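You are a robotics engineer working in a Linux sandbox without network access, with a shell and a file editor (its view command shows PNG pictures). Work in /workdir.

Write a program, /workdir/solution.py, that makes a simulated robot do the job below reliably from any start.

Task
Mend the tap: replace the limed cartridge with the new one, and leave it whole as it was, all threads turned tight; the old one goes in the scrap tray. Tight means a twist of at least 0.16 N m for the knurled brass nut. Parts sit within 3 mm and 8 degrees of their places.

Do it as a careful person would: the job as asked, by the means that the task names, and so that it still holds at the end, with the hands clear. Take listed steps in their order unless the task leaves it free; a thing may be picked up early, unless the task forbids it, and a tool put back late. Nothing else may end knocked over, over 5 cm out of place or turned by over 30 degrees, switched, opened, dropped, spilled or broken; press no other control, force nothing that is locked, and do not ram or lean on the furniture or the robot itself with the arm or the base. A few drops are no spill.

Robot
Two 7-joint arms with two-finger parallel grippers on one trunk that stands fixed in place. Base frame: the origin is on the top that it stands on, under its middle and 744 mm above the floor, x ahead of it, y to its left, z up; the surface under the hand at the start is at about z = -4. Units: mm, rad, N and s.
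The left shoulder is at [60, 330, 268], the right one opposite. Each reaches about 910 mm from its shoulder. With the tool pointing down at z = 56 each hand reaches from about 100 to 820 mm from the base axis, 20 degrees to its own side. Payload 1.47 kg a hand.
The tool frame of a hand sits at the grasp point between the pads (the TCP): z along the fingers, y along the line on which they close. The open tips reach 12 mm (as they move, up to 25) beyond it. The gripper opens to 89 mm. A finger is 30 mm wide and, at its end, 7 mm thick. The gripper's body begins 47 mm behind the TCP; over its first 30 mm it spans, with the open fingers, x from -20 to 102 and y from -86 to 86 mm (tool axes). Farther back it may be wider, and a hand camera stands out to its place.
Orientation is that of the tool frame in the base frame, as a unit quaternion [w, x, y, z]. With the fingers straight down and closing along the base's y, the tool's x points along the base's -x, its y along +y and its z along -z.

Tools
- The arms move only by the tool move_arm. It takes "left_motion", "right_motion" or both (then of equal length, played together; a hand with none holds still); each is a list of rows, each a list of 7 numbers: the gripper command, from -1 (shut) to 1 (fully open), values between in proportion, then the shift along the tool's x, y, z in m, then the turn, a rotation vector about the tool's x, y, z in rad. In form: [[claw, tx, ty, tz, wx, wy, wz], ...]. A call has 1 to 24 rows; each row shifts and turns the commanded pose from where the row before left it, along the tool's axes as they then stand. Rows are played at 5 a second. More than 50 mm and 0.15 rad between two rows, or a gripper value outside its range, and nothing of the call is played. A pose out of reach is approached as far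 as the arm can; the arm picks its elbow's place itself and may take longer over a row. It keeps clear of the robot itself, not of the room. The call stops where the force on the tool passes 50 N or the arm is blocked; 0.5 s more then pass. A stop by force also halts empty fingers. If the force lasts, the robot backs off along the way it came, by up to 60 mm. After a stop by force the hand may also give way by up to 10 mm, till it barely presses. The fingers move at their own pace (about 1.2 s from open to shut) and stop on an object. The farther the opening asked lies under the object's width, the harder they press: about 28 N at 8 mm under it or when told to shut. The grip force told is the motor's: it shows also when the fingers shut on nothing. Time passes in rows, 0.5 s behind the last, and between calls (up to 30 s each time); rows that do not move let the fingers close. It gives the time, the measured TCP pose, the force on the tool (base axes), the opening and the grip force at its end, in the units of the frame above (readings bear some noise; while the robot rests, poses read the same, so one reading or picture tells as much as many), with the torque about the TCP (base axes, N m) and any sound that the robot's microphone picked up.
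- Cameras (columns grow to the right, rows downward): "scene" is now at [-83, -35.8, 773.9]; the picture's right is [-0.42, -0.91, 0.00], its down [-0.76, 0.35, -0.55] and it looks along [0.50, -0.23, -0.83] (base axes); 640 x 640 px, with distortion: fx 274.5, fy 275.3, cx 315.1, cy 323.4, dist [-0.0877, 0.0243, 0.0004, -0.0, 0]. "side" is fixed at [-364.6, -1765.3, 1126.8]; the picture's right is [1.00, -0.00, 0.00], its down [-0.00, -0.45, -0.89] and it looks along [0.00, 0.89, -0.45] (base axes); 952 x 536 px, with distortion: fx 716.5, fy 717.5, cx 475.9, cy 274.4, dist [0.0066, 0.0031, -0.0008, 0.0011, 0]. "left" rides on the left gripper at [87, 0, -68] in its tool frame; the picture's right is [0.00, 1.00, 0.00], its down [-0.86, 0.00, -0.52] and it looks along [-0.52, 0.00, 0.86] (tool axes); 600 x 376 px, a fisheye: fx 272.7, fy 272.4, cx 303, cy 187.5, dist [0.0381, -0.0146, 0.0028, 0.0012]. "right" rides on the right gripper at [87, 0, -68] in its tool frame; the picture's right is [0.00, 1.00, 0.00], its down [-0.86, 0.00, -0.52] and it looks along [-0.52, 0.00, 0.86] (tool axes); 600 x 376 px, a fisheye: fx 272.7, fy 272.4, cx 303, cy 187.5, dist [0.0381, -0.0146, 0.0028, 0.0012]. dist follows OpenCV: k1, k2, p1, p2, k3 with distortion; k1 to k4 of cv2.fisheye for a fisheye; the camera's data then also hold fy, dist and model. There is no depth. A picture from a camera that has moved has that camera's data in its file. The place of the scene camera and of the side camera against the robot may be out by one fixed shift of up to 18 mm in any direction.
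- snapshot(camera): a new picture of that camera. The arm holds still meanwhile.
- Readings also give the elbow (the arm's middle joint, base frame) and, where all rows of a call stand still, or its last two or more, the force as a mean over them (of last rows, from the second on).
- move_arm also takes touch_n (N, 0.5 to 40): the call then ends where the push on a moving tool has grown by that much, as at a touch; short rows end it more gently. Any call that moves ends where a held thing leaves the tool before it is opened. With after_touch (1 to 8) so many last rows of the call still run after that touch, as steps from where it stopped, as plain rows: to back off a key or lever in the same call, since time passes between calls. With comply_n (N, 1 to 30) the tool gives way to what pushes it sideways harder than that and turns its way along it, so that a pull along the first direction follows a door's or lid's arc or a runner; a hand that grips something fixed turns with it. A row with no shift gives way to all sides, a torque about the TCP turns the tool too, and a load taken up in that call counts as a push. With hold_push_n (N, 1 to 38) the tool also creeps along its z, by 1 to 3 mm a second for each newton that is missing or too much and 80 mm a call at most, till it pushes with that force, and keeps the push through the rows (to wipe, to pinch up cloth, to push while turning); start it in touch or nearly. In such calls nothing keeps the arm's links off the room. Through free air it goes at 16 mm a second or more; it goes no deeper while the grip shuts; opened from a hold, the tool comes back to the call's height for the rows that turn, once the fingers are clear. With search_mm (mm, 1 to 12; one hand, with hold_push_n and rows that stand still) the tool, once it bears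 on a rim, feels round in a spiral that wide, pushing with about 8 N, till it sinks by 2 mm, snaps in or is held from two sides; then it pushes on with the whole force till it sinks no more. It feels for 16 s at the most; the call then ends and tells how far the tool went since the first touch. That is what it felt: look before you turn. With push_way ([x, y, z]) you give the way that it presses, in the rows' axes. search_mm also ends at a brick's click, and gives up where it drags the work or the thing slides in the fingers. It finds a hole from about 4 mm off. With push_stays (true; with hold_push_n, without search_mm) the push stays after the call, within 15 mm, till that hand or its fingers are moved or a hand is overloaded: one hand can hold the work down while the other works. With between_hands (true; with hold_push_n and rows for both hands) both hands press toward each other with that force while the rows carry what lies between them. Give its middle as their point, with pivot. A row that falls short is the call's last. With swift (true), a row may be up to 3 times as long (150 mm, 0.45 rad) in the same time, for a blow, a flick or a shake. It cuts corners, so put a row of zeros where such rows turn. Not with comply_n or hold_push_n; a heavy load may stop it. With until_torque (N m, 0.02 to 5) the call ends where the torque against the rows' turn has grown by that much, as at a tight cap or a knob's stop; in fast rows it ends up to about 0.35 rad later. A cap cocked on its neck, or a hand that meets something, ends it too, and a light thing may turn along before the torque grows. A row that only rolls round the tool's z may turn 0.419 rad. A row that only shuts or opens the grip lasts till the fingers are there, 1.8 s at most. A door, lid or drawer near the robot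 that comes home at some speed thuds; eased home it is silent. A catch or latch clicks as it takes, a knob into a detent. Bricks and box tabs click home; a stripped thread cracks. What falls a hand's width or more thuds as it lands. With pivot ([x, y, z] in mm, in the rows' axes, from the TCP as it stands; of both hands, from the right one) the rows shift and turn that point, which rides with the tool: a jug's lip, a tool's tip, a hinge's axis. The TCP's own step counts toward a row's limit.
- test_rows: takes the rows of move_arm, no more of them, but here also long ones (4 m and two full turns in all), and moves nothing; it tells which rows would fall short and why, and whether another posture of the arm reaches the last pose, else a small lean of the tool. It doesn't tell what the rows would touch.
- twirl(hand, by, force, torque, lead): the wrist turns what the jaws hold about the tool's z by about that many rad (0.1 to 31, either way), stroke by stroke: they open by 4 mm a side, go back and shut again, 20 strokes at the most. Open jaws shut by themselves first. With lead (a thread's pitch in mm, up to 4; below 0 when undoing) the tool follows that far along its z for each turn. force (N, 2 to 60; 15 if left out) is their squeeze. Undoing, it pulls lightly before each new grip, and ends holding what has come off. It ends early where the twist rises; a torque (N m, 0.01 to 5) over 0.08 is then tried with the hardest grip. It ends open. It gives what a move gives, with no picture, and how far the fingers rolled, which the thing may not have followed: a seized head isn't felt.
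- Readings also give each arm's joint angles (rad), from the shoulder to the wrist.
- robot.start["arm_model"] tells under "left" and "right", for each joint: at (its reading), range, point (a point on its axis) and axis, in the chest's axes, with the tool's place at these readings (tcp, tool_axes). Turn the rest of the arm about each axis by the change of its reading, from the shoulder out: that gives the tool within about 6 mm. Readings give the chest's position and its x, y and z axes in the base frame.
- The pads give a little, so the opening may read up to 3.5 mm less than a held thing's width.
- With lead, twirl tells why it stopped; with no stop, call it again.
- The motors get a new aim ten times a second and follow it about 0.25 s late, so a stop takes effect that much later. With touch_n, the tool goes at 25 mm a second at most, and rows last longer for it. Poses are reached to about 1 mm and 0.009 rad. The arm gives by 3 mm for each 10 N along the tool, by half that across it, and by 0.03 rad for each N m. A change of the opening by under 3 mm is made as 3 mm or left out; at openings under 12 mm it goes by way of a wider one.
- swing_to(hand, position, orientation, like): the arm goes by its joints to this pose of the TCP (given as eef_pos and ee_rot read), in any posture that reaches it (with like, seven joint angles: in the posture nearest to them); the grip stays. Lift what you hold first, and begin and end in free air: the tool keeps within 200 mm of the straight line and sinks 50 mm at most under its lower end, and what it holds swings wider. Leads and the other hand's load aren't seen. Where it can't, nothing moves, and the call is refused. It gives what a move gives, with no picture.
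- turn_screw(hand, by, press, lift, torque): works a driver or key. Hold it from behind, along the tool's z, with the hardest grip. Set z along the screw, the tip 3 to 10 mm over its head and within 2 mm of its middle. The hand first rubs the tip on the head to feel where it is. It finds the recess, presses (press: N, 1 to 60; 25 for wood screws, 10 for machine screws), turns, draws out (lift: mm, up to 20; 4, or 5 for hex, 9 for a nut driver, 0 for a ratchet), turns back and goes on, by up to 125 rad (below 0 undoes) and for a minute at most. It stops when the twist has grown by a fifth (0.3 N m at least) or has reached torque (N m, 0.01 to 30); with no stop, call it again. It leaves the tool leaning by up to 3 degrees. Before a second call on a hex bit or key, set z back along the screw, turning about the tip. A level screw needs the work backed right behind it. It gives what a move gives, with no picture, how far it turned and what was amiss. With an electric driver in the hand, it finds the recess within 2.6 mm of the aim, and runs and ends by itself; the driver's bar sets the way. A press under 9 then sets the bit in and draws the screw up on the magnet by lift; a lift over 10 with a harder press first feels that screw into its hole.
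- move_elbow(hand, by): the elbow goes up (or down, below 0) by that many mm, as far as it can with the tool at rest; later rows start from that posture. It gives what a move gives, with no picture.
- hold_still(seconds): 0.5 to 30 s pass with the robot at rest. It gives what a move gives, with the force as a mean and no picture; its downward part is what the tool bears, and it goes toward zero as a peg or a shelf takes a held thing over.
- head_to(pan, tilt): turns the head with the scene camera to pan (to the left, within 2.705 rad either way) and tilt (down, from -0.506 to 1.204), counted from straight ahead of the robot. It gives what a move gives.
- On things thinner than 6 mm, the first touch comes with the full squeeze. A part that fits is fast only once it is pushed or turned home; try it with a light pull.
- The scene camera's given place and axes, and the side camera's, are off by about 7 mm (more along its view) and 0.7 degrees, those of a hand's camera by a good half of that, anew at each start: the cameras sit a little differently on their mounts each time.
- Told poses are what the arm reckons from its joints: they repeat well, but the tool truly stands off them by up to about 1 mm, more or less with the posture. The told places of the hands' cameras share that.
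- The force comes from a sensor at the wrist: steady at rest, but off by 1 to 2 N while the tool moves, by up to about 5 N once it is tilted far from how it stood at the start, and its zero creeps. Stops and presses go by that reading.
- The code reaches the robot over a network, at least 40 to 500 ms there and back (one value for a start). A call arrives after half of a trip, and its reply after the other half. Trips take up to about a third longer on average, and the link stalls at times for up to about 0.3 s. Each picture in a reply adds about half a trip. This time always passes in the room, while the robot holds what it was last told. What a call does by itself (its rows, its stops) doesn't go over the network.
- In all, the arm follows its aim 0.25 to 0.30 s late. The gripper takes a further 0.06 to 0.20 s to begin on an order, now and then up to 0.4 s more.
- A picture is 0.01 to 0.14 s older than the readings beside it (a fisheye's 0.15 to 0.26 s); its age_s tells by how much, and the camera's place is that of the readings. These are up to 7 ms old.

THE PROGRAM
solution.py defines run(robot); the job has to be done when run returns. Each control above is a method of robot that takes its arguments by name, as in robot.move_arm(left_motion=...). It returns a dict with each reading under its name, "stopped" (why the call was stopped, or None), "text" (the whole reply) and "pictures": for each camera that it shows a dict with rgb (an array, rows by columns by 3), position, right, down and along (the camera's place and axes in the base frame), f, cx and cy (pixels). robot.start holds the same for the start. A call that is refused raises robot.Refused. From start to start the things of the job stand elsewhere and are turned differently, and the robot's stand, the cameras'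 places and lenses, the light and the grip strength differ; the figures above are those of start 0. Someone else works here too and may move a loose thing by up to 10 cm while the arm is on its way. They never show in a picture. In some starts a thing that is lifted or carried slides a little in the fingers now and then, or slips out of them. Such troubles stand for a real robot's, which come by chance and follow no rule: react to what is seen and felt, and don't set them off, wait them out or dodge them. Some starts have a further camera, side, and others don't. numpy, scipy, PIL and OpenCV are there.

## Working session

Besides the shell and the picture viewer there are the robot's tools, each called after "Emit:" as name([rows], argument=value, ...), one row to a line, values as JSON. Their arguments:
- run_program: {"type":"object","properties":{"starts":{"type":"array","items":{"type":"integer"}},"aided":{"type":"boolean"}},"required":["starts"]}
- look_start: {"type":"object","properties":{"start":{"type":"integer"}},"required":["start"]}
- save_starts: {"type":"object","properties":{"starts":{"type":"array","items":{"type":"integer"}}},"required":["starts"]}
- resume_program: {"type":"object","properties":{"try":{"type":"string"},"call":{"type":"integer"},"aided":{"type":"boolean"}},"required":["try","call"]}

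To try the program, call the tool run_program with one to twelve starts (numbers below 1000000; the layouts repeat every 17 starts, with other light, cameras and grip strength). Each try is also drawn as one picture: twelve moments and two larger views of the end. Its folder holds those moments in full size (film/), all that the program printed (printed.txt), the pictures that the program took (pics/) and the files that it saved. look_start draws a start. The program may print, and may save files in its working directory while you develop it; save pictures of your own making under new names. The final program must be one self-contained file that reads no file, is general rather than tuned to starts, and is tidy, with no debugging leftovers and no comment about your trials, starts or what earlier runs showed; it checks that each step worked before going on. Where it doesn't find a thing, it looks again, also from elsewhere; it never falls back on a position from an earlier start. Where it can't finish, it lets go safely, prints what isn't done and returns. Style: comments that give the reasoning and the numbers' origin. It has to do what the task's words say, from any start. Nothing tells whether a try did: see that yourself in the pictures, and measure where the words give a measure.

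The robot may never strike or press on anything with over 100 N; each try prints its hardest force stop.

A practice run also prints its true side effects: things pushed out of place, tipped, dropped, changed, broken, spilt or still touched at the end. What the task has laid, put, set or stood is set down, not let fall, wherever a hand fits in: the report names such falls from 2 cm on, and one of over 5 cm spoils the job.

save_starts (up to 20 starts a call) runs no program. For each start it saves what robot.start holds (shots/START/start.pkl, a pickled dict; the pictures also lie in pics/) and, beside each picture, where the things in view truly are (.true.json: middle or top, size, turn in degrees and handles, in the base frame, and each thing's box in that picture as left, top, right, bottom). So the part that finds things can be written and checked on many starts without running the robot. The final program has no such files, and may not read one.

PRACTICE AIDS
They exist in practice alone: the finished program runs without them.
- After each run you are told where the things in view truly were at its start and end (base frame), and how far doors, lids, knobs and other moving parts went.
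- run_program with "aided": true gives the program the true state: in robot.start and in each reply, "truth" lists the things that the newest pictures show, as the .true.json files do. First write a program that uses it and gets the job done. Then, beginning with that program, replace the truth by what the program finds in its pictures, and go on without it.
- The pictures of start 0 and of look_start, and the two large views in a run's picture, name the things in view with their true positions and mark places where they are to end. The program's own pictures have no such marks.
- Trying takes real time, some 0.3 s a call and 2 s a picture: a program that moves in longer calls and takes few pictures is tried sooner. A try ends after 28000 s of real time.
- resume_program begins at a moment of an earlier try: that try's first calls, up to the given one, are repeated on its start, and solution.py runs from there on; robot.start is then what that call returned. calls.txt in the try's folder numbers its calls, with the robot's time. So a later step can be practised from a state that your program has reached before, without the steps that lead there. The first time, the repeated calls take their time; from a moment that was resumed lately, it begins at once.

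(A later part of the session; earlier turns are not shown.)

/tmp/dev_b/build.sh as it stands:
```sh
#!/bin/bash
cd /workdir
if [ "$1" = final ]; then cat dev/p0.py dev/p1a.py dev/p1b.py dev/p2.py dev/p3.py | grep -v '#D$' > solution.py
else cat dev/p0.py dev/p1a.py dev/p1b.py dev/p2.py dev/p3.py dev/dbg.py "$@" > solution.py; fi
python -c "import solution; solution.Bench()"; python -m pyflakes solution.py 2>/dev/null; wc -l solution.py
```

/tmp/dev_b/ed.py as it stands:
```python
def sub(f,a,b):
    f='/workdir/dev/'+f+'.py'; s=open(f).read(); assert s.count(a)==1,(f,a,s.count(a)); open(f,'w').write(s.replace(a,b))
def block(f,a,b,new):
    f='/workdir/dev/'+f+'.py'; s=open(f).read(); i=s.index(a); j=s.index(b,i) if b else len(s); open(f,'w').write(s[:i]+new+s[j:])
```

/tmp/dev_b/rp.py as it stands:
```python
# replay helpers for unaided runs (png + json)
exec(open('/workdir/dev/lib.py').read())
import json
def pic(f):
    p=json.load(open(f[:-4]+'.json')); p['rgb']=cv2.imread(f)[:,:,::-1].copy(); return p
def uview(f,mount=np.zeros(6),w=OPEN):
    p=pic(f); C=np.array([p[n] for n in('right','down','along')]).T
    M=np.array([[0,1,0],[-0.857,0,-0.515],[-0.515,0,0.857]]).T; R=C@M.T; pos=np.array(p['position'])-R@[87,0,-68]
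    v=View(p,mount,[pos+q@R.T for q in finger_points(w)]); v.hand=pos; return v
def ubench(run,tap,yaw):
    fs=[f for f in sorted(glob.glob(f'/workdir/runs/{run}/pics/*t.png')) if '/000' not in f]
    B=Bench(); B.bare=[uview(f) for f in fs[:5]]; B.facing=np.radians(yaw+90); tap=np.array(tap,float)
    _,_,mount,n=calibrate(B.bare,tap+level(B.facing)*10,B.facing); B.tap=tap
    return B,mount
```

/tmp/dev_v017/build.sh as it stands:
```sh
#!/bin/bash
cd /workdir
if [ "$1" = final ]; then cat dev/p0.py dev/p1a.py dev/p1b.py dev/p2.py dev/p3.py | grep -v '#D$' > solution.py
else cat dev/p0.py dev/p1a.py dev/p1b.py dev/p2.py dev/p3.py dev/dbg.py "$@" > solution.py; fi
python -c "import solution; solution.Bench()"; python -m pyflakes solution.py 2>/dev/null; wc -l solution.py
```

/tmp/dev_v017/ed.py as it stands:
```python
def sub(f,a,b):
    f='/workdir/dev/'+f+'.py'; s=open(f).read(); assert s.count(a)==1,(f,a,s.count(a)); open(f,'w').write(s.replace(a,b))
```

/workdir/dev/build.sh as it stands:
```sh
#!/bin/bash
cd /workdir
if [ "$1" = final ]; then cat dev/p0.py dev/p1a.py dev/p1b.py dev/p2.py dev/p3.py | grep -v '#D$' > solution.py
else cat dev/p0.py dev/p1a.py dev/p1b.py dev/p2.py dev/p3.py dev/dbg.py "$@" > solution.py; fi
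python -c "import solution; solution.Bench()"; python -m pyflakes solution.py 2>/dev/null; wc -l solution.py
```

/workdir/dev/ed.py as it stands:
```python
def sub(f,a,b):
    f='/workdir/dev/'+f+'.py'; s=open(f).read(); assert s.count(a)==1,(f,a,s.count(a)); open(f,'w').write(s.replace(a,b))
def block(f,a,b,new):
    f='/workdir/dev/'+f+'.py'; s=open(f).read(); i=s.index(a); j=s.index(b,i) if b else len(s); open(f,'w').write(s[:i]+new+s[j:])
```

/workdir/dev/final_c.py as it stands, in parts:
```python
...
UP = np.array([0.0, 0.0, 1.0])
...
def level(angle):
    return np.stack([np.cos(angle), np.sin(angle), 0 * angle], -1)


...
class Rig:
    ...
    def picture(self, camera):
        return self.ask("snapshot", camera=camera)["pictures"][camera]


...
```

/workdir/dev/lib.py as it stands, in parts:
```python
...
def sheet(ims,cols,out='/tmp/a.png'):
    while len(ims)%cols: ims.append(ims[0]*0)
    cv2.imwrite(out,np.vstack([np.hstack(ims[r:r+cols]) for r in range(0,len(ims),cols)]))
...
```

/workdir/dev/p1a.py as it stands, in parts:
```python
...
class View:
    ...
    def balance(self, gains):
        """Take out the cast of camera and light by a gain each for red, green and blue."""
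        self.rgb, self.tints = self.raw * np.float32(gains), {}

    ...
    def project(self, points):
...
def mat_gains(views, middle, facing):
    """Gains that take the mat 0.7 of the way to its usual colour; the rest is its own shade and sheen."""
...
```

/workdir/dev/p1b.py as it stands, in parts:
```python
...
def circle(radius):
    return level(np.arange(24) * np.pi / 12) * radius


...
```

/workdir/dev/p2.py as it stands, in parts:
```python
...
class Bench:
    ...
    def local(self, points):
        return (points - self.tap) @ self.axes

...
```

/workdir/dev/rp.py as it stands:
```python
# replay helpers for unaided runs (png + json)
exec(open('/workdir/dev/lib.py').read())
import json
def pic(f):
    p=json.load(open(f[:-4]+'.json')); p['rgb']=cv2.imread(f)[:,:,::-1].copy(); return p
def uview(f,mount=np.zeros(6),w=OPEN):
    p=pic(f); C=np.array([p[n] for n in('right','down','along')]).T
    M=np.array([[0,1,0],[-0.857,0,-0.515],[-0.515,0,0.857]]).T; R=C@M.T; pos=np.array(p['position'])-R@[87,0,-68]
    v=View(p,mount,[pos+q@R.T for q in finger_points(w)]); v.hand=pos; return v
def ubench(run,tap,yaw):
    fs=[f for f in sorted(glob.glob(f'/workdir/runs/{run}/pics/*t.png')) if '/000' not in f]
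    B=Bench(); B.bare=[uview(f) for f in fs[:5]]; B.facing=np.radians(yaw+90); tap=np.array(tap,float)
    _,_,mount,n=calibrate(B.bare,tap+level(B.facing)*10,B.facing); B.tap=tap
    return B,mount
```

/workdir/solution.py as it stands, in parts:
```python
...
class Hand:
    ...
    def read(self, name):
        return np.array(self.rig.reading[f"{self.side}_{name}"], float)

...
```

```bash
cd /workdir; cat /tmp/f0 /tmp/f1 | tail -n +12; kill -- -$(cat /tmp/bash_jobs.1000/2f6b743654be/pid); dev/build.sh final; awk 'length>109' solution.py; diff dev/final_c.py solution.py; python -c "print([(s,s%17) for s in range(400,425)])"
```

```text
1634 solution.py
        """The greenest fiftieth of a picture is mat. Its red is 0.57 to 0.74 of its green, but for a cast."""
321,322c321,323
< MAT = np.array([297.0, 127.0])   # half length and half width of the board's green mat
< TAP_OFF = 10.0                   # the tap's nest is this far from the mat's middle, spoutward
---
> MAT = np.array([297.0, 127.0])     # half length and half width of the board's green mat
> MAT_RGB = np.array([57, 76, 72])   # its colour in a hand camera that has no cast
> TAP_OFF = 10.0                     # the tap's nest is this far from the mat's middle, spoutward
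328c329
<     def __init__(self, picture, mount=np.zeros(6), in_front=()):
---
>     def __init__(self, picture, mount=np.zeros(6), in_front=(), gains=None):
330,335c331,332
<         self.rgb = cv2.GaussianBlur(np.float32(picture["rgb"]), (0, 0), 0.7)
<         # The greenest fiftieth of a picture is mat. Its red is 0.57 to 0.74 of its green, but for a cast.
<         red, green, _ = np.moveaxis(cv2.blur(self.rgb, (7, 7)) + 8, -1, 0)
<         share = np.percentile(red / green, 2)
<         self.rgb[..., 0] *= np.clip(np.clip(share, 0.57, 0.74) / share, 0.82, 1.25)
<         self.tints = {}
---
>         self.raw = cv2.GaussianBlur(np.float32(picture["rgb"]), (0, 0), 0.7)
>         self.balance(self.rough_gains() if gains is None else gains)
338a336,345
>     def rough_gains(self):
>         """The greenest fiftieth of a picture is mat. Its red is 0.57 to 0.74 of its green, but for a cast."""
>         red, green, _ = np.moveaxis(cv2.blur(self.raw, (7, 7)) + 8, -1, 0)
>         share = np.percentile(red / green, 2)
>         return [np.clip(np.clip(share, 0.57, 0.74) / share, 0.82, 1.25), 1, 1]
> 
>     def balance(self, gains):
>         """Take out the cast of camera and light by a gain each for red, green and blue."""
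>         self.rgb, self.tints = self.raw * np.float32(gains), {}
> 
408a416,424
> def mat_gains(views, middle, facing):
>     """Gains that take the mat 0.7 of the way to its usual colour; the rest is its own shade and sheen."""
>     ticks = np.linspace(-1, 1, 30)[:, None]
>     grid = middle + ticks[:, None] * MAT[1] * level(facing) + ticks * MAT[0] * level(facing + np.pi / 2)
>     pixels = [view.project(grid) for view in views]
>     colours = [view.sample(spots, view.raw)[view.shows(spots)] for view, spots in zip(views, pixels)]
>     return (MAT_RGB / np.median(np.vstack([MAT_RGB, *colours]), axis=0).clip(1)) ** 0.7
> 
> 
486a503
>     glare = np.maximum(green - 0.7, 0)                              # which bleaches a metal
488c505
<         "red": [ramp(warm, 0.45, 0.75)],
---
>         "red": [ramp(warm, 0.35, 0.6)],
490,492c507,509
<         "brass": [ramp(cold, -0.25, -0.6), ramp(warm, -0.2, -0.05), ramp(warm, 0.8, 0.55)],
<         "black": [ramp(warm - 0.45 * green, -0.15, 0.12), ramp(green, 0.35, -0.1), ramp(warm, 0.5, 0.3)],
<         "chrome": [ramp(np.maximum(warm, 0.3 * green - 0.3), -0.2, -0.1), ramp(warm, 0.25, 0.12),
---
>         "brass": [ramp(cold - glare, -0.25, -0.6), ramp(warm, -0.2, -0.05), ramp(warm, 0.8, 0.55)],
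>         "black": [ramp(warm - 0.5 * green, -0.15, 0.12), ramp(green, 0.35, -0.1), ramp(warm, 0.5, 0.3)],
>         "chrome": [ramp(np.maximum(warm, 0.3 * green - 0.3), -0.2, -0.1), ramp(warm, 0.3, 0.17),
950c967,968
<         guesses = product(thing.rests, patches(views, thing, flat(around) + UP * self.tap[2], self.possible))
---
>         places = list(patches(views, thing, flat(around) + UP * self.tap[2], self.possible))
>         guesses = product(thing.rests, places if thing.at is None else places + [thing.middle])
991a1010
>         self.gains = None          # that take out its colour cast
1072c1091
<         return View(self.rig.picture(hand.side), self.mount, in_front)
---
>         return View(self.rig.picture(hand.side), self.mount, in_front, self.gains)
1094c1113
<         """Calibrate the camera on the mat's rim; the lever then shows the tap's axis and its front."""
---
>         """Calibrate the camera on the mat; the lever then shows the tap's axis and its front."""
1095a1115,1117
>         self.gains = mat_gains(bench.bare, bench.tap, bench.facing)
>         for view in bench.bare:
>             view.balance(self.gains)
[(400, 9), (401, 10), (402, 11), (403, 12), (404, 13), (405, 14), (406, 15), (407, 16), (408, 0), (409, 1), (410, 2), (411, 3), (412, 4), (413, 5), (414, 6), (415, 7), (416, 8), (417, 9), (418, 10), (419, 11), (420, 12), (421, 13), (422, 14), (423, 15), (424, 16)]
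```

```bash
cd /workdir; python - <<'E'
exec(open('dev/ed.py').read())
sub('p1a',"The greenest fiftieth of a picture is mat. Its red is 0.57 to 0.74 of its green, but for a cast.","A picture's greenest fiftieth is mat, whose red is 0.57 to 0.74 of its green but for a cast.")
E
dev/build.sh final; awk 'length>109' solution.py; cp solution.py dev/final_d.py
```

```text
1634 solution.py
```

Emit:
run_program(starts=[307,405,406,407,408,409,410,411,412,413,414,415])

```text
start 307: the program ran to its end; ended at 669 s after 397 calls; force stops 0; side effects: none; picture: runs/043_start307/film.png
truly, at the start (base frame, mm): new cartridge middle [391.0, -274.0, 47.0], turned -57.0 degrees; chrome tap cover middle [249.0, -154.0, 100.0], turned -80.0 degrees; black tap lever middle [220.0, -159.0, 140.0], turned -80.0 degrees; scrap tray top [283.0, -296.0, 12.0], turned -89.0 degrees; scrap tray middle [283.0, -296.0, 20.0], turned -89.0 degrees; tap leaflet middle [542.0, -179.0, 128.0], turned -74.0 degrees; basin tap body middle [225.0, -158.0, 50.0], turned -80.0 degrees; tap work board middle [259.0, -152.0, 9.0], turned -80.0 degrees
truly, at the end (base frame, mm): new cartridge middle [249.0, -154.0, 107.0], turned 37.0 degrees; chrome tap cover middle [249.0, -154.0, 100.0], turned -33.0 degrees; black tap lever middle [220.0, -158.0, 140.0], turned -81.0 degrees; limed cartridge middle [288.0, -294.0, 51.0], turned 105.0 degrees; scrap tray top [283.0, -296.0, 12.0], turned -89.0 degrees; scrap tray middle [283.0, -296.0, 20.0], turned -89.0 degrees; basin tap body middle [225.0, -159.0, 50.0], turned -80.0 degrees; tap work board middle [259.0, -152.0, 9.0], turned -80.0 degrees; tap leaflet middle [542.0, -179.0, 128.0], turned -74.0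 degrees; facial steamer plug middle [392.0, 737.0, 211.0], turned -80.0 degrees; steamer tank lid middle [186.0, 749.0, 211.0], turned to -0.0 degrees (shut 0.0, open 115.0); facial steamer cord middle [331.0, 723.0, 115.0]; facial steamer middle [204.0, 753.0, 225.0], turned -80.0 degrees; water jug middle [-8.0, 632.0, 168.0], turned -60.0 degrees
truly, parts that move: steamer tank lid turns from 0 (shut) to 115 (open) degrees: -0 at the start, -0 to -0 on the way, -0 at the end
The tap is mended and whole, and the limed cartridge is in the scrap tray.

start 405: the program ran to its end; ended at 704 s after 453 calls; force stops 0; side effects: none; picture: runs/043_start405/film.png
truly, at the start (base frame, mm): new cartridge middle [368.0, 18.0, 46.0], turned 176.0 degrees; chrome tap cover middle [377.0, 167.0, 99.0], turned -137.0 degrees; black tap lever middle [357.0, 189.0, 139.0], turned -137.0 degrees; scrap tray top [251.0, 66.0, 11.0], turned -10.0 degrees; tap leaflet middle [553.0, -47.0, 128.0], turned -140.0 degrees; scrap tray middle [251.0, 66.0, 20.0], turned -10.0 degrees; basin tap body middle [361.0, 186.0, 49.0], turned -137.0 degrees; tap work board middle [384.0, 160.0, 8.0], turned -137.0 degrees
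truly, at the end (base frame, mm): new cartridge middle [378.0, 167.0, 106.0], turned 134.0 degrees; chrome tap cover middle [378.0, 167.0, 99.0], turned 160.0 degrees; black tap lever middle [358.0, 189.0, 139.0], turned -138.0 degrees; limed cartridge middle [250.0, 65.0, 50.0], turned 50.0 degrees; scrap tray top [251.0, 66.0, 11.0], turned -10.0 degrees; scrap tray middle [251.0, 66.0, 20.0], turned -10.0 degrees; basin tap body middle [361.0, 185.0, 49.0], turned -137.0 degrees; tap work board middle [384.0, 160.0, 8.0], turned -137.0 degrees; tap leaflet middle [553.0, -47.0, 128.0], turned -140.0 degrees
Trying again: the nut slipped in the fingers.
The tap is mended and whole, and the limed cartridge is in the scrap tray.

start 406: the program ran to its end; ended at 663 s after 403 calls; force stops 0; side effects: none; picture: runs/043_start406/film.png
truly, at the start (base frame, mm): new cartridge middle [509.0, 227.0, 44.0], turned -102.0 degrees; chrome tap cover middle [415.0, 200.0, 97.0], turned -140.0 degrees; black tap lever middle [396.0, 223.0, 137.0], turned -140.0 degrees; scrap tray top [256.0, 133.0, 9.0], turned -140.0 degrees; tap leaflet middle [533.0, -46.0, 125.0], turned -143.0 degrees; basin tap body middle [399.0, 219.0, 47.0], turned -140.0 degrees; scrap tray middle [256.0, 133.0, 17.0], turned -140.0 degrees; tap work board middle [422.0, 192.0, 6.0], turned -140.0 degrees
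truly, at the end (base frame, mm): new cartridge middle [415.0, 200.0, 104.0], turned -138.0 degrees; chrome tap cover middle [415.0, 200.0, 97.0], turned -159.0 degrees; black tap lever middle [397.0, 223.0, 137.0], turned -141.0 degrees; limed cartridge middle [264.0, 127.0, 48.0], turned 81.0 degrees; scrap tray top [256.0, 133.0, 9.0], turned -140.0 degrees; scrap tray middle [256.0, 133.0, 17.0], turned -140.0 degrees; basin tap body middle [400.0, 219.0, 47.0], turned -141.0 degrees; tap work board middle [422.0, 192.0, 6.0], turned -140.0 degrees; tap leaflet middle [533.0, -46.0, 125.0], turned -143.0 degrees
The tap is mended and whole, and the limed cartridge is in the scrap tray.

start 407: the program ran to its end; ended at 708 s after 381 calls; force stops 0; side effects: none; picture: runs/043_start407/film.png
truly, at the start (base frame, mm): new cartridge middle [323.0, -279.0, 43.0], turned -176.0 degrees; chrome tap cover middle [247.0, -83.0, 96.0], turned -89.0 degrees; black tap lever middle [217.0, -83.0, 136.0], turned -89.0 degrees; scrap tray top [212.0, -233.0, 8.0], turned -55.0 degrees; tap leaflet middle [526.0, -190.0, 124.0], turned -89.0 degrees; basin tap body middle [222.0, -83.0, 46.0], turned -89.0 degrees; tap work board middle [257.0, -82.0, 5.0], turned -89.0 degrees; red t-shirt middle [217.0, -704.0, 24.0], its own corners (two of the hem, then the upper outer ends) [[138.0, -710.0, -7.0], [210.0, -700.0, -7.0], [269.0, -801.0, -7.0], [161.0, -628.0, -7.0]], the middle of its top edge [301.0, -725.0, -3.0], 21% lying open; scrap tray middle [212.0, -233.0, 16.0], turned -55.0 degrees
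truly, at the end (base frame, mm): new cartridge middle [246.0, -82.0, 103.0], turned -161.0 degrees; chrome tap cover middle [246.0, -82.0, 96.0], turned -77.0 degrees; black tap lever middle [217.0, -84.0, 136.0], turned -87.0 degrees; limed cartridge middle [206.0, -241.0, 47.0], turned 136.0 degrees; scrap tray top [212.0, -233.0, 8.0], turned -55.0 degrees; basin tap body middle [221.0, -83.0, 46.0], turned -89.0 degrees; scrap tray middle [212.0, -233.0, 16.0], turned -55.0 degrees; tap work board middle [257.0, -82.0, 5.0], turned -89.0 degrees; tap leaflet middle [526.0, -190.0, 124.0], turned -89.0 degrees; water jug middle [120.0, 735.0, 164.0], turned -69.0 degrees; facial steamer middle [348.0, 820.0, 221.0], turned -89.0 degrees
truly, parts that move: steamer tank lid turns from 0 (shut) to 115 (open) degrees: -0 at the start, -0 to -0 on the way, -0 at the end
The tap is mended and whole, and the limed cartridge is in the scrap tray.

start 408: the program ran to its end; ended at 654 s after 386 calls; force stops 0; side effects: none; picture: runs/043_start408/film.png
truly, at the start (base frame, mm): new cartridge middle [382.0, -273.0, 50.0], turned 80.0 degrees; chrome tap cover middle [266.0, -102.0, 103.0], turned -76.0 degrees; black tap lever middle [237.0, -110.0, 143.0], turned -76.0 degrees; scrap tray top [258.0, -275.0, 14.0], turned -76.0 degrees; tap leaflet middle [528.0, -71.0, 131.0], turned -78.0 degrees; basin tap body middle [241.0, -108.0, 52.0], turned -76.0 degrees; tap work board middle [275.0, -100.0, 11.0], turned -76.0 degrees; scrap tray middle [258.0, -275.0, 23.0], turned -76.0 degrees; red t-shirt middle [378.0, -714.0, 30.0], its own corners (two of the hem, then the upper outer ends) [[302.0, -738.0, 0.0], [370.0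, -712.0, 0.0], [449.0, -797.0, -1.0], [305.0, -653.0, -1.0]], the middle of its top edge [464.0, -715.0, 3.0], 21% lying open
truly, at the end (base frame, mm): new cartridge middle [266.0, -102.0, 110.0], turned 94.0 degrees; chrome tap cover middle [265.0, -102.0, 103.0], turned -29.0 degrees; black tap lever middle [237.0, -109.0, 143.0], turned -76.0 degrees; limed cartridge middle [260.0, -279.0, 54.0], turned 115.0 degrees; scrap tray top [258.0, -274.0, 14.0], turned -76.0 degrees; scrap tray middle [258.0, -274.0, 23.0], turned -76.0 degrees; basin tap body middle [241.0, -108.0, 52.0], turned -76.0 degrees; tap work board middle [275.0, -100.0, 11.0], turned -76.0 degrees; tap leaflet middle [528.0, -71.0, 131.0], turned -78.0 degrees; facial steamer plug middle [349.0, 796.0, 213.0], turned -76.0 degrees; steamer tank lid middle [142.0, 795.0, 213.0], turned to -0.0 degrees (shut 0.0, open 115.0); facial steamer cord middle [290.0, 779.0, 118.0]; facial steamer middle [160.0, 800.0, 227.0], turned -76.0 degrees
truly, parts that move: steamer tank lid turns from 0 (shut) to 115 (open) degrees: -0 at the start, -0 to -0 on the way, -0 at the end
The tap is mended and whole, and the limed cartridge is in the scrap tray.

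start 409: the program ran to its end; ended at 592 s after 353 calls; force stops 0; side effects: none; picture: runs/043_start409/film.png
truly, at the start (base frame, mm): new cartridge middle [391.0, -274.0, 50.0], turned -57.0 degrees; chrome tap cover middle [249.0, -154.0, 103.0], turned -80.0 degrees; black tap lever middle [220.0, -159.0, 143.0], turned -80.0 degrees; scrap tray top [283.0, -296.0, 15.0], turned -89.0 degrees; tap leaflet middle [542.0, -179.0, 132.0], turned -74.0 degrees; basin tap body middle [225.0, -158.0, 53.0], turned -80.0 degrees; scrap tray middle [283.0, -296.0, 24.0], turned -89.0 degrees; tap work board middle [259.0, -152.0, 12.0], turned -80.0 degrees
truly, at the end (base frame, mm): new cartridge middle [391.0, -274.0, 50.0], turned -57.0 degrees; red pressure ring middle [248.0, -155.0, 111.0], turned -80.0 degrees; knurled brass nut middle [81.0, 39.0, 26.0], turned 100.0 degrees; chrome tap cover middle [265.0, 93.0, 33.0], turned -12.0 degrees; black tap lever middle [235.0, -15.0, 20.0], turned -77.0 degrees; limed cartridge middle [249.0, -154.0, 110.0], turned -80.0 degrees; scrap tray top [283.0, -296.0, 15.0], turned -89.0 degrees; scrap tray middle [283.0, -296.0, 24.0], turned -89.0 degrees; basin tap body middle [225.0, -159.0, 53.0], turned -80.0 degrees; tap work board middle [259.0, -152.0, 12.0], turned -80.0 degrees; tap leaflet middle [542.0, -179.0, 132.0], turned -74.0 degrees; facial steamer plug middle [392.0, 737.0, 214.0], turned -80.0 degrees; facial steamer cord middle [331.0, 723.0, 119.0]; water jug middle [-8.0, 632.0, 172.0], turned -60.0 degrees
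truly, parts that move: steamer tank lid turns from 0 (shut) to 115 (open) degrees: -0 at the start, -0 to -0 on the way, -0 at the end; steamer switch turns from 0 (shut) to 16 (open) degrees: -0 at the start, -0 to -0 on the way, -0 at the end
Trying again: the nut slipped in the fingers.
Trying again: the nut is nowhere to be seen.
Trying again: the nut is nowhere to be seen.
Trying again: the nut is nowhere to be seen.
Trying again: the nut is nowhere to be seen.
Trying again: the nut is nowhere to be seen.
Trying again: the nut is nowhere to be seen.
Trying again: the nut is nowhere to be seen.
Trying again: the nut is nowhere to be seen.
Stopped: the nut is nowhere to be seen.
Not done: take off the nut, take off the ring, take out the limed cartridge, put on the new cartridge, put on the ring, put on the nut, put on the cover, put on the lever, see that the limed cartridge is in the tray

start 410: the program ran to its end; ended at 612 s after 373 calls; force stops 0; side effects: none; picture: runs/043_start410/film.png
truly, at the start (base frame, mm): new cartridge middle [388.0, -277.0, 48.0], turned -34.0 degrees; chrome tap cover middle [281.0, -133.0, 101.0], turned -78.0 degrees; black tap lever middle [252.0, -139.0, 141.0], turned -78.0 degrees; scrap tray top [265.0, -304.0, 13.0], turned -78.0 degrees; tap leaflet middle [525.0, 27.0, 130.0], turned -78.0 degrees; scrap tray middle [265.0, -304.0, 22.0], turned -78.0 degrees; basin tap body middle [256.0, -138.0, 51.0], turned -78.0 degrees; tap work board middle [290.0, -131.0, 10.0], turned -78.0 degrees
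truly, at the end (base frame, mm): new cartridge middle [281.0, -133.0, 108.0], turned -24.0 degrees; chrome tap cover middle [281.0, -133.0, 101.0], turned -110.0 degrees; black tap lever middle [252.0, -138.0, 141.0], turned -80.0 degrees; limed cartridge middle [268.0, -306.0, 52.0], turned 107.0 degrees; scrap tray top [265.0, -304.0, 13.0], turned -78.0 degrees; scrap tray middle [265.0, -304.0, 22.0], turned -78.0 degrees; basin tap body middle [256.0, -138.0, 51.0], turned -78.0 degrees; tap work board middle [291.0, -130.0, 10.0], turned -78.0 degrees; facial steamer plug middle [403.0, 761.0, 212.0], turned -78.0 degrees; water jug middle [6.0, 648.0, 170.0], turned -58.0 degrees; tap leaflet middle [525.0, 27.0, 130.0], turned -78.0 degrees
truly, parts that move: steamer tank lid turns from 0 (shut) to 115 (open) degrees: -0 at the start, -0 to -0 on the way, -0 at the end
The tap is mended and whole, and the limed cartridge is in the scrap tray.

start 411: the program ran to its end; ended at 716 s after 388 calls; force stops 0; side effects: none; picture: runs/043_start411/film.png
truly, at the start (base frame, mm): new cartridge middle [348.0, -151.0, 45.0], turned 81.0 degrees; chrome tap cover middle [427.0, -63.0, 98.0], turned 170.0 degrees; black tap lever middle [432.0, -34.0, 138.0], turned 170.0 degrees; scrap tray top [273.0, 15.0, 9.0], turned 170.0 degrees; tap leaflet middle [429.0, -343.0, 126.0], turned 173.0 degrees; basin tap body middle [431.0, -39.0, 47.0], turned 170.0 degrees; tap work board middle [425.0, -73.0, 6.0], turned 170.0 degrees; scrap tray middle [273.0, 15.0, 18.0], turned 170.0 degrees
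truly, at the end (base frame, mm): new cartridge middle [427.0, -63.0, 105.0], turned 52.0 degrees; chrome tap cover middle [427.0, -63.0, 98.0], turned 156.0 degrees; black tap lever middle [432.0, -34.0, 138.0], turned 170.0 degrees; limed cartridge middle [275.0, 14.0, 49.0], turned 74.0 degrees; scrap tray top [273.0, 15.0, 9.0], turned 170.0 degrees; scrap tray middle [273.0, 15.0, 18.0], turned 170.0 degrees; basin tap body middle [431.0, -39.0, 47.0], turned 170.0 degrees; tap work board middle [425.0, -73.0, 6.0], turned 170.0 degrees; tap leaflet middle [429.0, -343.0, 126.0], turned 173.0 degrees
The tap is mended and whole, and the limed cartridge is in the scrap tray.

start 412: the program ran to its end; ended at 760 s after 431 calls; force stops 0; side effects: none; picture: runs/043_start412/film.png
truly, at the start (base frame, mm): new cartridge middle [384.0, 1.0, 49.0], turned -158.0 degrees; chrome tap cover middle [296.0, -18.0, 102.0], turned -80.0 degrees; black tap lever middle [267.0, -23.0, 142.0], turned -80.0 degrees; scrap tray top [288.0, -159.0, 14.0], turned 2.0 degrees; tap leaflet middle [574.0, 65.0, 131.0], turned -82.0 degrees; scrap tray middle [288.0, -159.0, 23.0], turned 2.0 degrees; basin tap body middle [271.0, -22.0, 52.0], turned -80.0 degrees; tap work board middle [306.0, -16.0, 11.0], turned -80.0 degrees
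truly, at the end (base frame, mm): new cartridge middle [296.0, -18.0, 109.0], turned 165.0 degrees; chrome tap cover middle [296.0, -18.0, 102.0], turned -13.0 degrees; black tap lever middle [267.0, -23.0, 142.0], turned -80.0 degrees; limed cartridge middle [296.0, -152.0, 53.0], turned 150.0 degrees; scrap tray top [288.0, -159.0, 14.0], turned 2.0 degrees; scrap tray middle [288.0, -159.0, 23.0], turned 2.0 degrees; basin tap body middle [271.0, -22.0, 52.0], turned -80.0 degrees; tap work board middle [306.0, -16.0, 11.0], turned -80.0 degrees; tap leaflet middle [574.0, 65.0, 131.0], turned -82.0 degrees
Trying again: the lever slipped in the fingers.
Trying again: the lever slipped in the fingers.
The tap is mended and whole, and the limed cartridge is in the scrap tray.

start 413: the program ran to its end; ended at 714 s after 399 calls; force stops 0; side effects: none; picture: runs/043_start413/film.png
truly, at the start (base frame, mm): new cartridge middle [402.0, -18.0, 44.0], turned -74.0 degrees; chrome tap cover middle [249.0, -1.0, 97.0], turned -58.0 degrees; black tap lever middle [224.0, -16.0, 137.0], turned -58.0 degrees; scrap tray top [294.0, -167.0, 9.0], turned -58.0 degrees; tap leaflet middle [515.0, 124.0, 126.0], turned -61.0 degrees; scrap tray middle [294.0, -167.0, 17.0], turned -58.0 degrees; basin tap body middle [228.0, -14.0, 47.0], turned -58.0 degrees; tap work board middle [258.0, 5.0, 6.0], turned -58.0 degrees
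truly, at the end (base frame, mm): new cartridge middle [249.0, -1.0, 104.0], turned -117.0 degrees; chrome tap cover middle [249.0, -1.0, 97.0], turned -90.0 degrees; black tap lever middle [224.0, -16.0, 137.0], turned -59.0 degrees; limed cartridge middle [302.0, -162.0, 48.0], turned 161.0 degrees; scrap tray top [295.0, -167.0, 9.0], turned -58.0 degrees; scrap tray middle [295.0, -167.0, 17.0], turned -58.0 degrees; basin tap body middle [228.0, -14.0, 47.0], turned -58.0 degrees; tap work board middle [258.0, 5.0, 6.0], turned -58.0 degrees; tap leaflet middle [515.0, 124.0, 126.0], turned -61.0 degrees
The tap is mended and whole, and the limed cartridge is in the scrap tray.

start 414: the program ran to its end; ended at 626 s after 388 calls; force stops 0; side effects: none; picture: runs/043_start414/film.png
truly, at the start (base frame, mm): new cartridge middle [418.0, 70.0, 48.0], turned -25.0 degrees; chrome tap cover middle [367.0, 163.0, 101.0], turned -149.0 degrees; black tap lever middle [352.0, 188.0, 141.0], turned -149.0 degrees; scrap tray top [198.0, 79.0, 13.0], turned -177.0 degrees; basin tap body middle [354.0, 184.0, 51.0], turned -149.0 degrees; tap leaflet middle [538.0, -74.0, 130.0], turned -144.0 degrees; tap work board middle [372.0, 154.0, 10.0], turned -149.0 degrees; scrap tray middle [198.0, 79.0, 22.0], turned -177.0 degrees
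truly, at the end (base frame, mm): new cartridge middle [367.0, 163.0, 108.0], turned -83.0 degrees; chrome tap cover middle [367.0, 163.0, 101.0], turned 180.0 degrees; black tap lever middle [352.0, 189.0, 141.0], turned -150.0 degrees; limed cartridge middle [202.0, 70.0, 52.0], turned 64.0 degrees; scrap tray top [198.0, 79.0, 13.0], turned -177.0 degrees; scrap tray middle [198.0, 79.0, 22.0], turned -177.0 degrees; basin tap body middle [354.0, 184.0, 51.0], turned -149.0 degrees; tap work board middle [372.0, 154.0, 10.0], turned -149.0 degrees; tap leaflet middle [538.0, -74.0, 130.0], turned -144.0 degrees
The tap is mended and whole, and the limed cartridge is in the scrap tray.

start 415: the program ran to its end; ended at 775 s after 426 calls; force stops 0; side effects: none; picture: runs/043_start415/film.png
truly, at the start (base frame, mm): new cartridge middle [627.0, 165.0, 45.0], turned 12.0 degrees; chrome tap cover middle [532.0, 24.0, 98.0], turned 3.0 degrees; black tap lever middle [534.0, -5.0, 138.0], turned 3.0 degrees; scrap tray top [699.0, -18.0, 10.0], turned 3.0 degrees; basin tap body middle [533.0, -1.0, 48.0], turned 3.0 degrees; tap leaflet middle [594.0, 323.0, 127.0], turned 5.0 degrees
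truly, at the end (base frame, mm): new cartridge middle [533.0, 24.0, 105.0], turned 0.0 degrees; chrome tap cover middle [532.0, 24.0, 98.0], turned 62.0 degrees; black tap lever middle [535.0, -5.0, 138.0], turned 5.0 degrees; limed cartridge middle [697.0, -20.0, 49.0], turned -106.0 degrees; scrap tray top [700.0, -19.0, 10.0], turned 3.0 degrees; basin tap body middle [533.0, -1.0, 48.0], turned 2.0 degrees; scrap tray middle [700.0, -19.0, 19.0], turned 3.0 degrees; tap work board middle [532.0, 34.0, 7.0], turned 3.0 degrees; tap leaflet middle [594.0, 323.0, 127.0], turned 5.0 degrees
Trying again: the cover slipped in the fingers.
The tap is mended and whole, and the limed cartridge is in the scrap tray.
```

View /workdir/runs/043_start409/film.png

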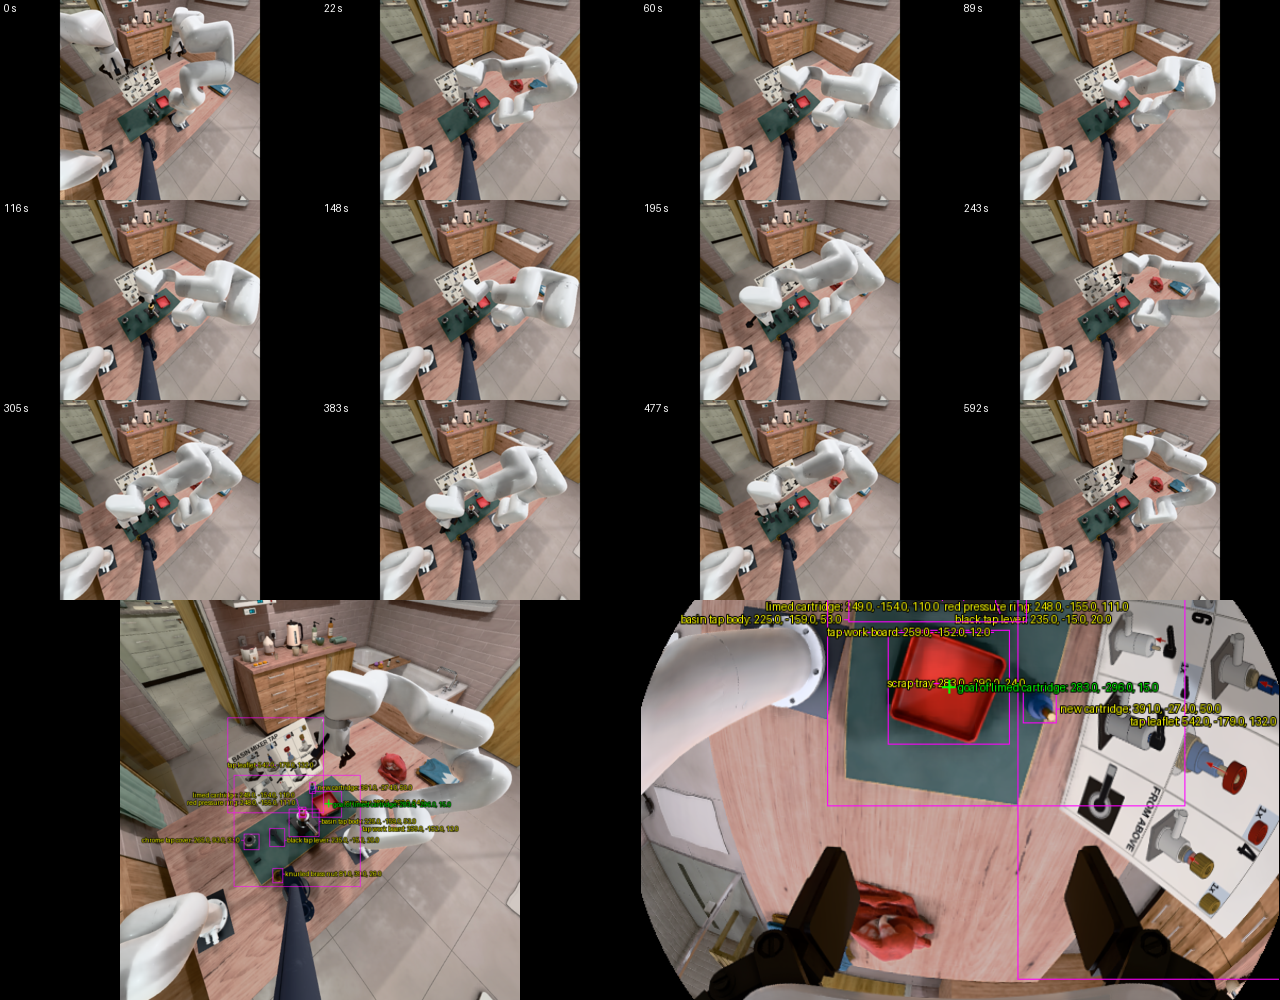

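```bash
cd /workdir; ls runs/043_start409 runs/043_start409/film; ls runs/043_start409/pics | grep png | head -40 | tr '\n' ' '; sed -n 95,135p runs/043_start409/calls.txt | cut -c1-220
```

```text
runs/043_start409:
calls.txt
film
film.png
pics
printed.txt
solution.py

runs/043_start409/film:
00_0s.png
01_22s.png
02_60s.png
03_89s.png
04_116s.png
05_148s.png
06_195s.png
07_243s.png
08_305s.png
09_383s.png
10_477s.png
11_592s.png
000_left.png 000_right.png 000_scene.png 000_side.png 001_scene.png 005_right.png 007_right.png 009_right.png 012_right.png 014_right.png 035_right.png 063_right.png 138_right.png 140_right.png 142_right.png 145_right.png 147_right.png 149_right.png 151_right.png 154_right.png 156_right.png 158_right.png 160_right.png 163_right.png 165_right.png 167_right.png 170_right.png 172_right.png 176_right.png 179_right.png 181_right.png 183_right.png 185_right.png 187_right.png 190_right.png 192_right.png 194_right.png 196_right.png 198_right.png 201_right.png 95 170.5 s move_arm
96 173.5 s move_arm
97 174.3 s move_arm
98 175.1 s move_arm
99 177.1 s move_arm
100 177.8 s move_arm
101 181.0 s move_arm
102 181.8 s move_arm
103 182.6 s move_arm
104 183.4 s move_arm
105 184.8 s move_arm
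106 185.6 s test_rows
107 187.8 s move_arm
108 189.9 s hold_still
109 191.7 s move_arm
110 193.0 s move_arm
111 193.8 s move_arm
112 195.0 s move_arm
113 198.0 s move_arm
114 198.1 s snapshot
115 200.7 s move_arm
116 200.8 s snapshot
117 203.4 s move_arm
118 203.5 s snapshot
119 206.2 s move_arm
120 206.2 s snapshot
121 209.9 s move_arm
122 209.9 s snapshot
123 212.6 s move_arm
124 212.7 s snapshot
125 215.3 s move_arm
126 215.4 s snapshot
127 218.1 s move_arm
128 218.1 s snapshot
129 222.0 s move_arm
130 222.1 s snapshot
131 224.8 s move_arm
132 224.9 s snapshot
133 227.6 s move_arm
134 227.7 s snapshot
135 230.3 s move_arm
```

```bash
cd /workdir; cat > /tmp/a.py <<'E'
exec(open('/workdir/dev/rp.py').read())
run='043_start409'; B,m=ubench(run,[249,-154,11.8],-80); G=mat_gains(B.bare,B.tap,B.facing); print(G)
for v in B.bare: v.balance(G)
ids=sorted(int(f.split('/')[-1].split('_')[0]) for f in glob.glob(f'runs/{run}/pics/*_right.png'))
ims=[]; P=np.array([81,39,26.]); print(B.local(P))
for i in ids[7:15]:
    v=uview(f'runs/{run}/pics/{i:03d}_right.png',m); c=np.int32(np.clip(v.project(P),75,[525,301]))-75
    im=cv2.resize(np.ascontiguousarray(v.picture['rgb'][c[1]:c[1]+150,c[0]:c[0]+150,::-1]),None,fx=2,fy=2,interpolation=cv2.INTER_CUBIC)
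    cv2.circle(im,tuple(np.int32((v.project(P)-c)*2)),2,(255,0,255),-1); ims.append(im)
sheet(ims,4)
E
python /tmp/a.py
```

```text
[1.02 1.05 1.01]
[-131.93  219.24   14.2 ]
```

View /tmp/a.png

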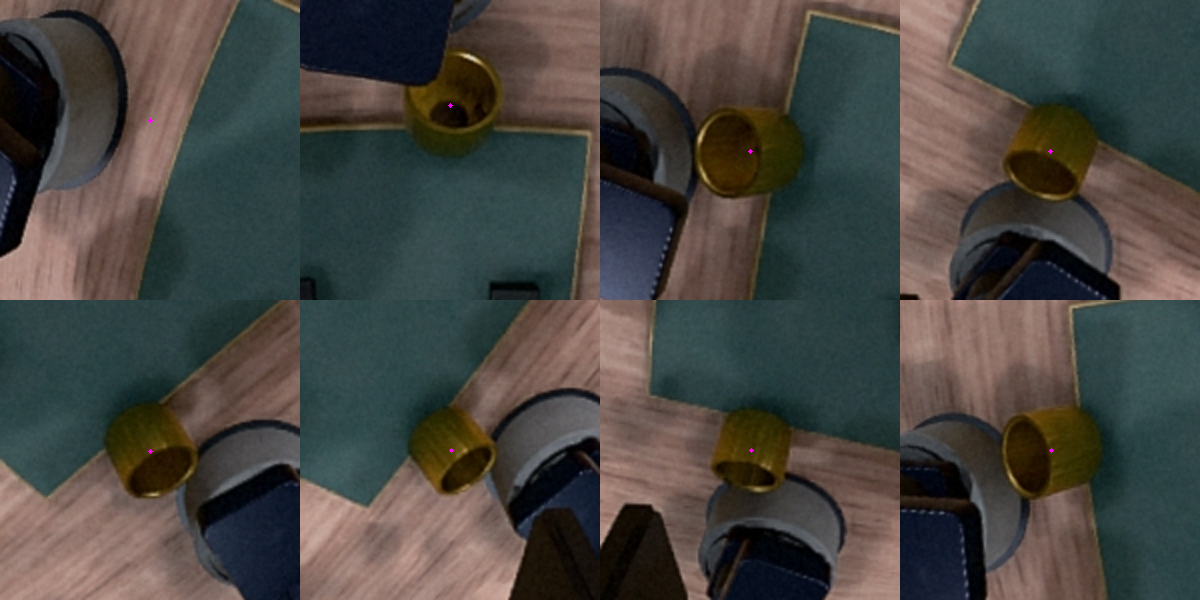

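```bash
cd /workdir; cat > /tmp/a.py <<'E'
exec(open('/workdir/dev/rp.py').read())
run='043_start409'; B,m=ubench(run,[249,-154,11.8],-80)
ids=sorted(int(f.split('/')[-1].split('_')[0]) for f in glob.glob(f'runs/{run}/pics/*_right.png'))
ims=[]
for i in [ids[k] for k in (3,4,9,13)]:
    v=uview(f'runs/{run}/pics/{i:03d}_right.png',m); im=np.ascontiguousarray(np.uint8(255*(v.picture['rgb'][:,:,::-1]/255)**.6))
    for r,z,c in ((50,0,(0,255,255)),(50,100,(0,255,0)),(50,200,(255,255,0)),(50,300,(255,0,255))):
        for p in v.project(level(np.arange(72)*np.pi/36)*r+UP*z): cv2.circle(im,tuple(np.int32(p)),1,c,-1)
    ims.append(im)
sheet(ims,2)
E
python /tmp/a.py
```

```text
(no output)
```

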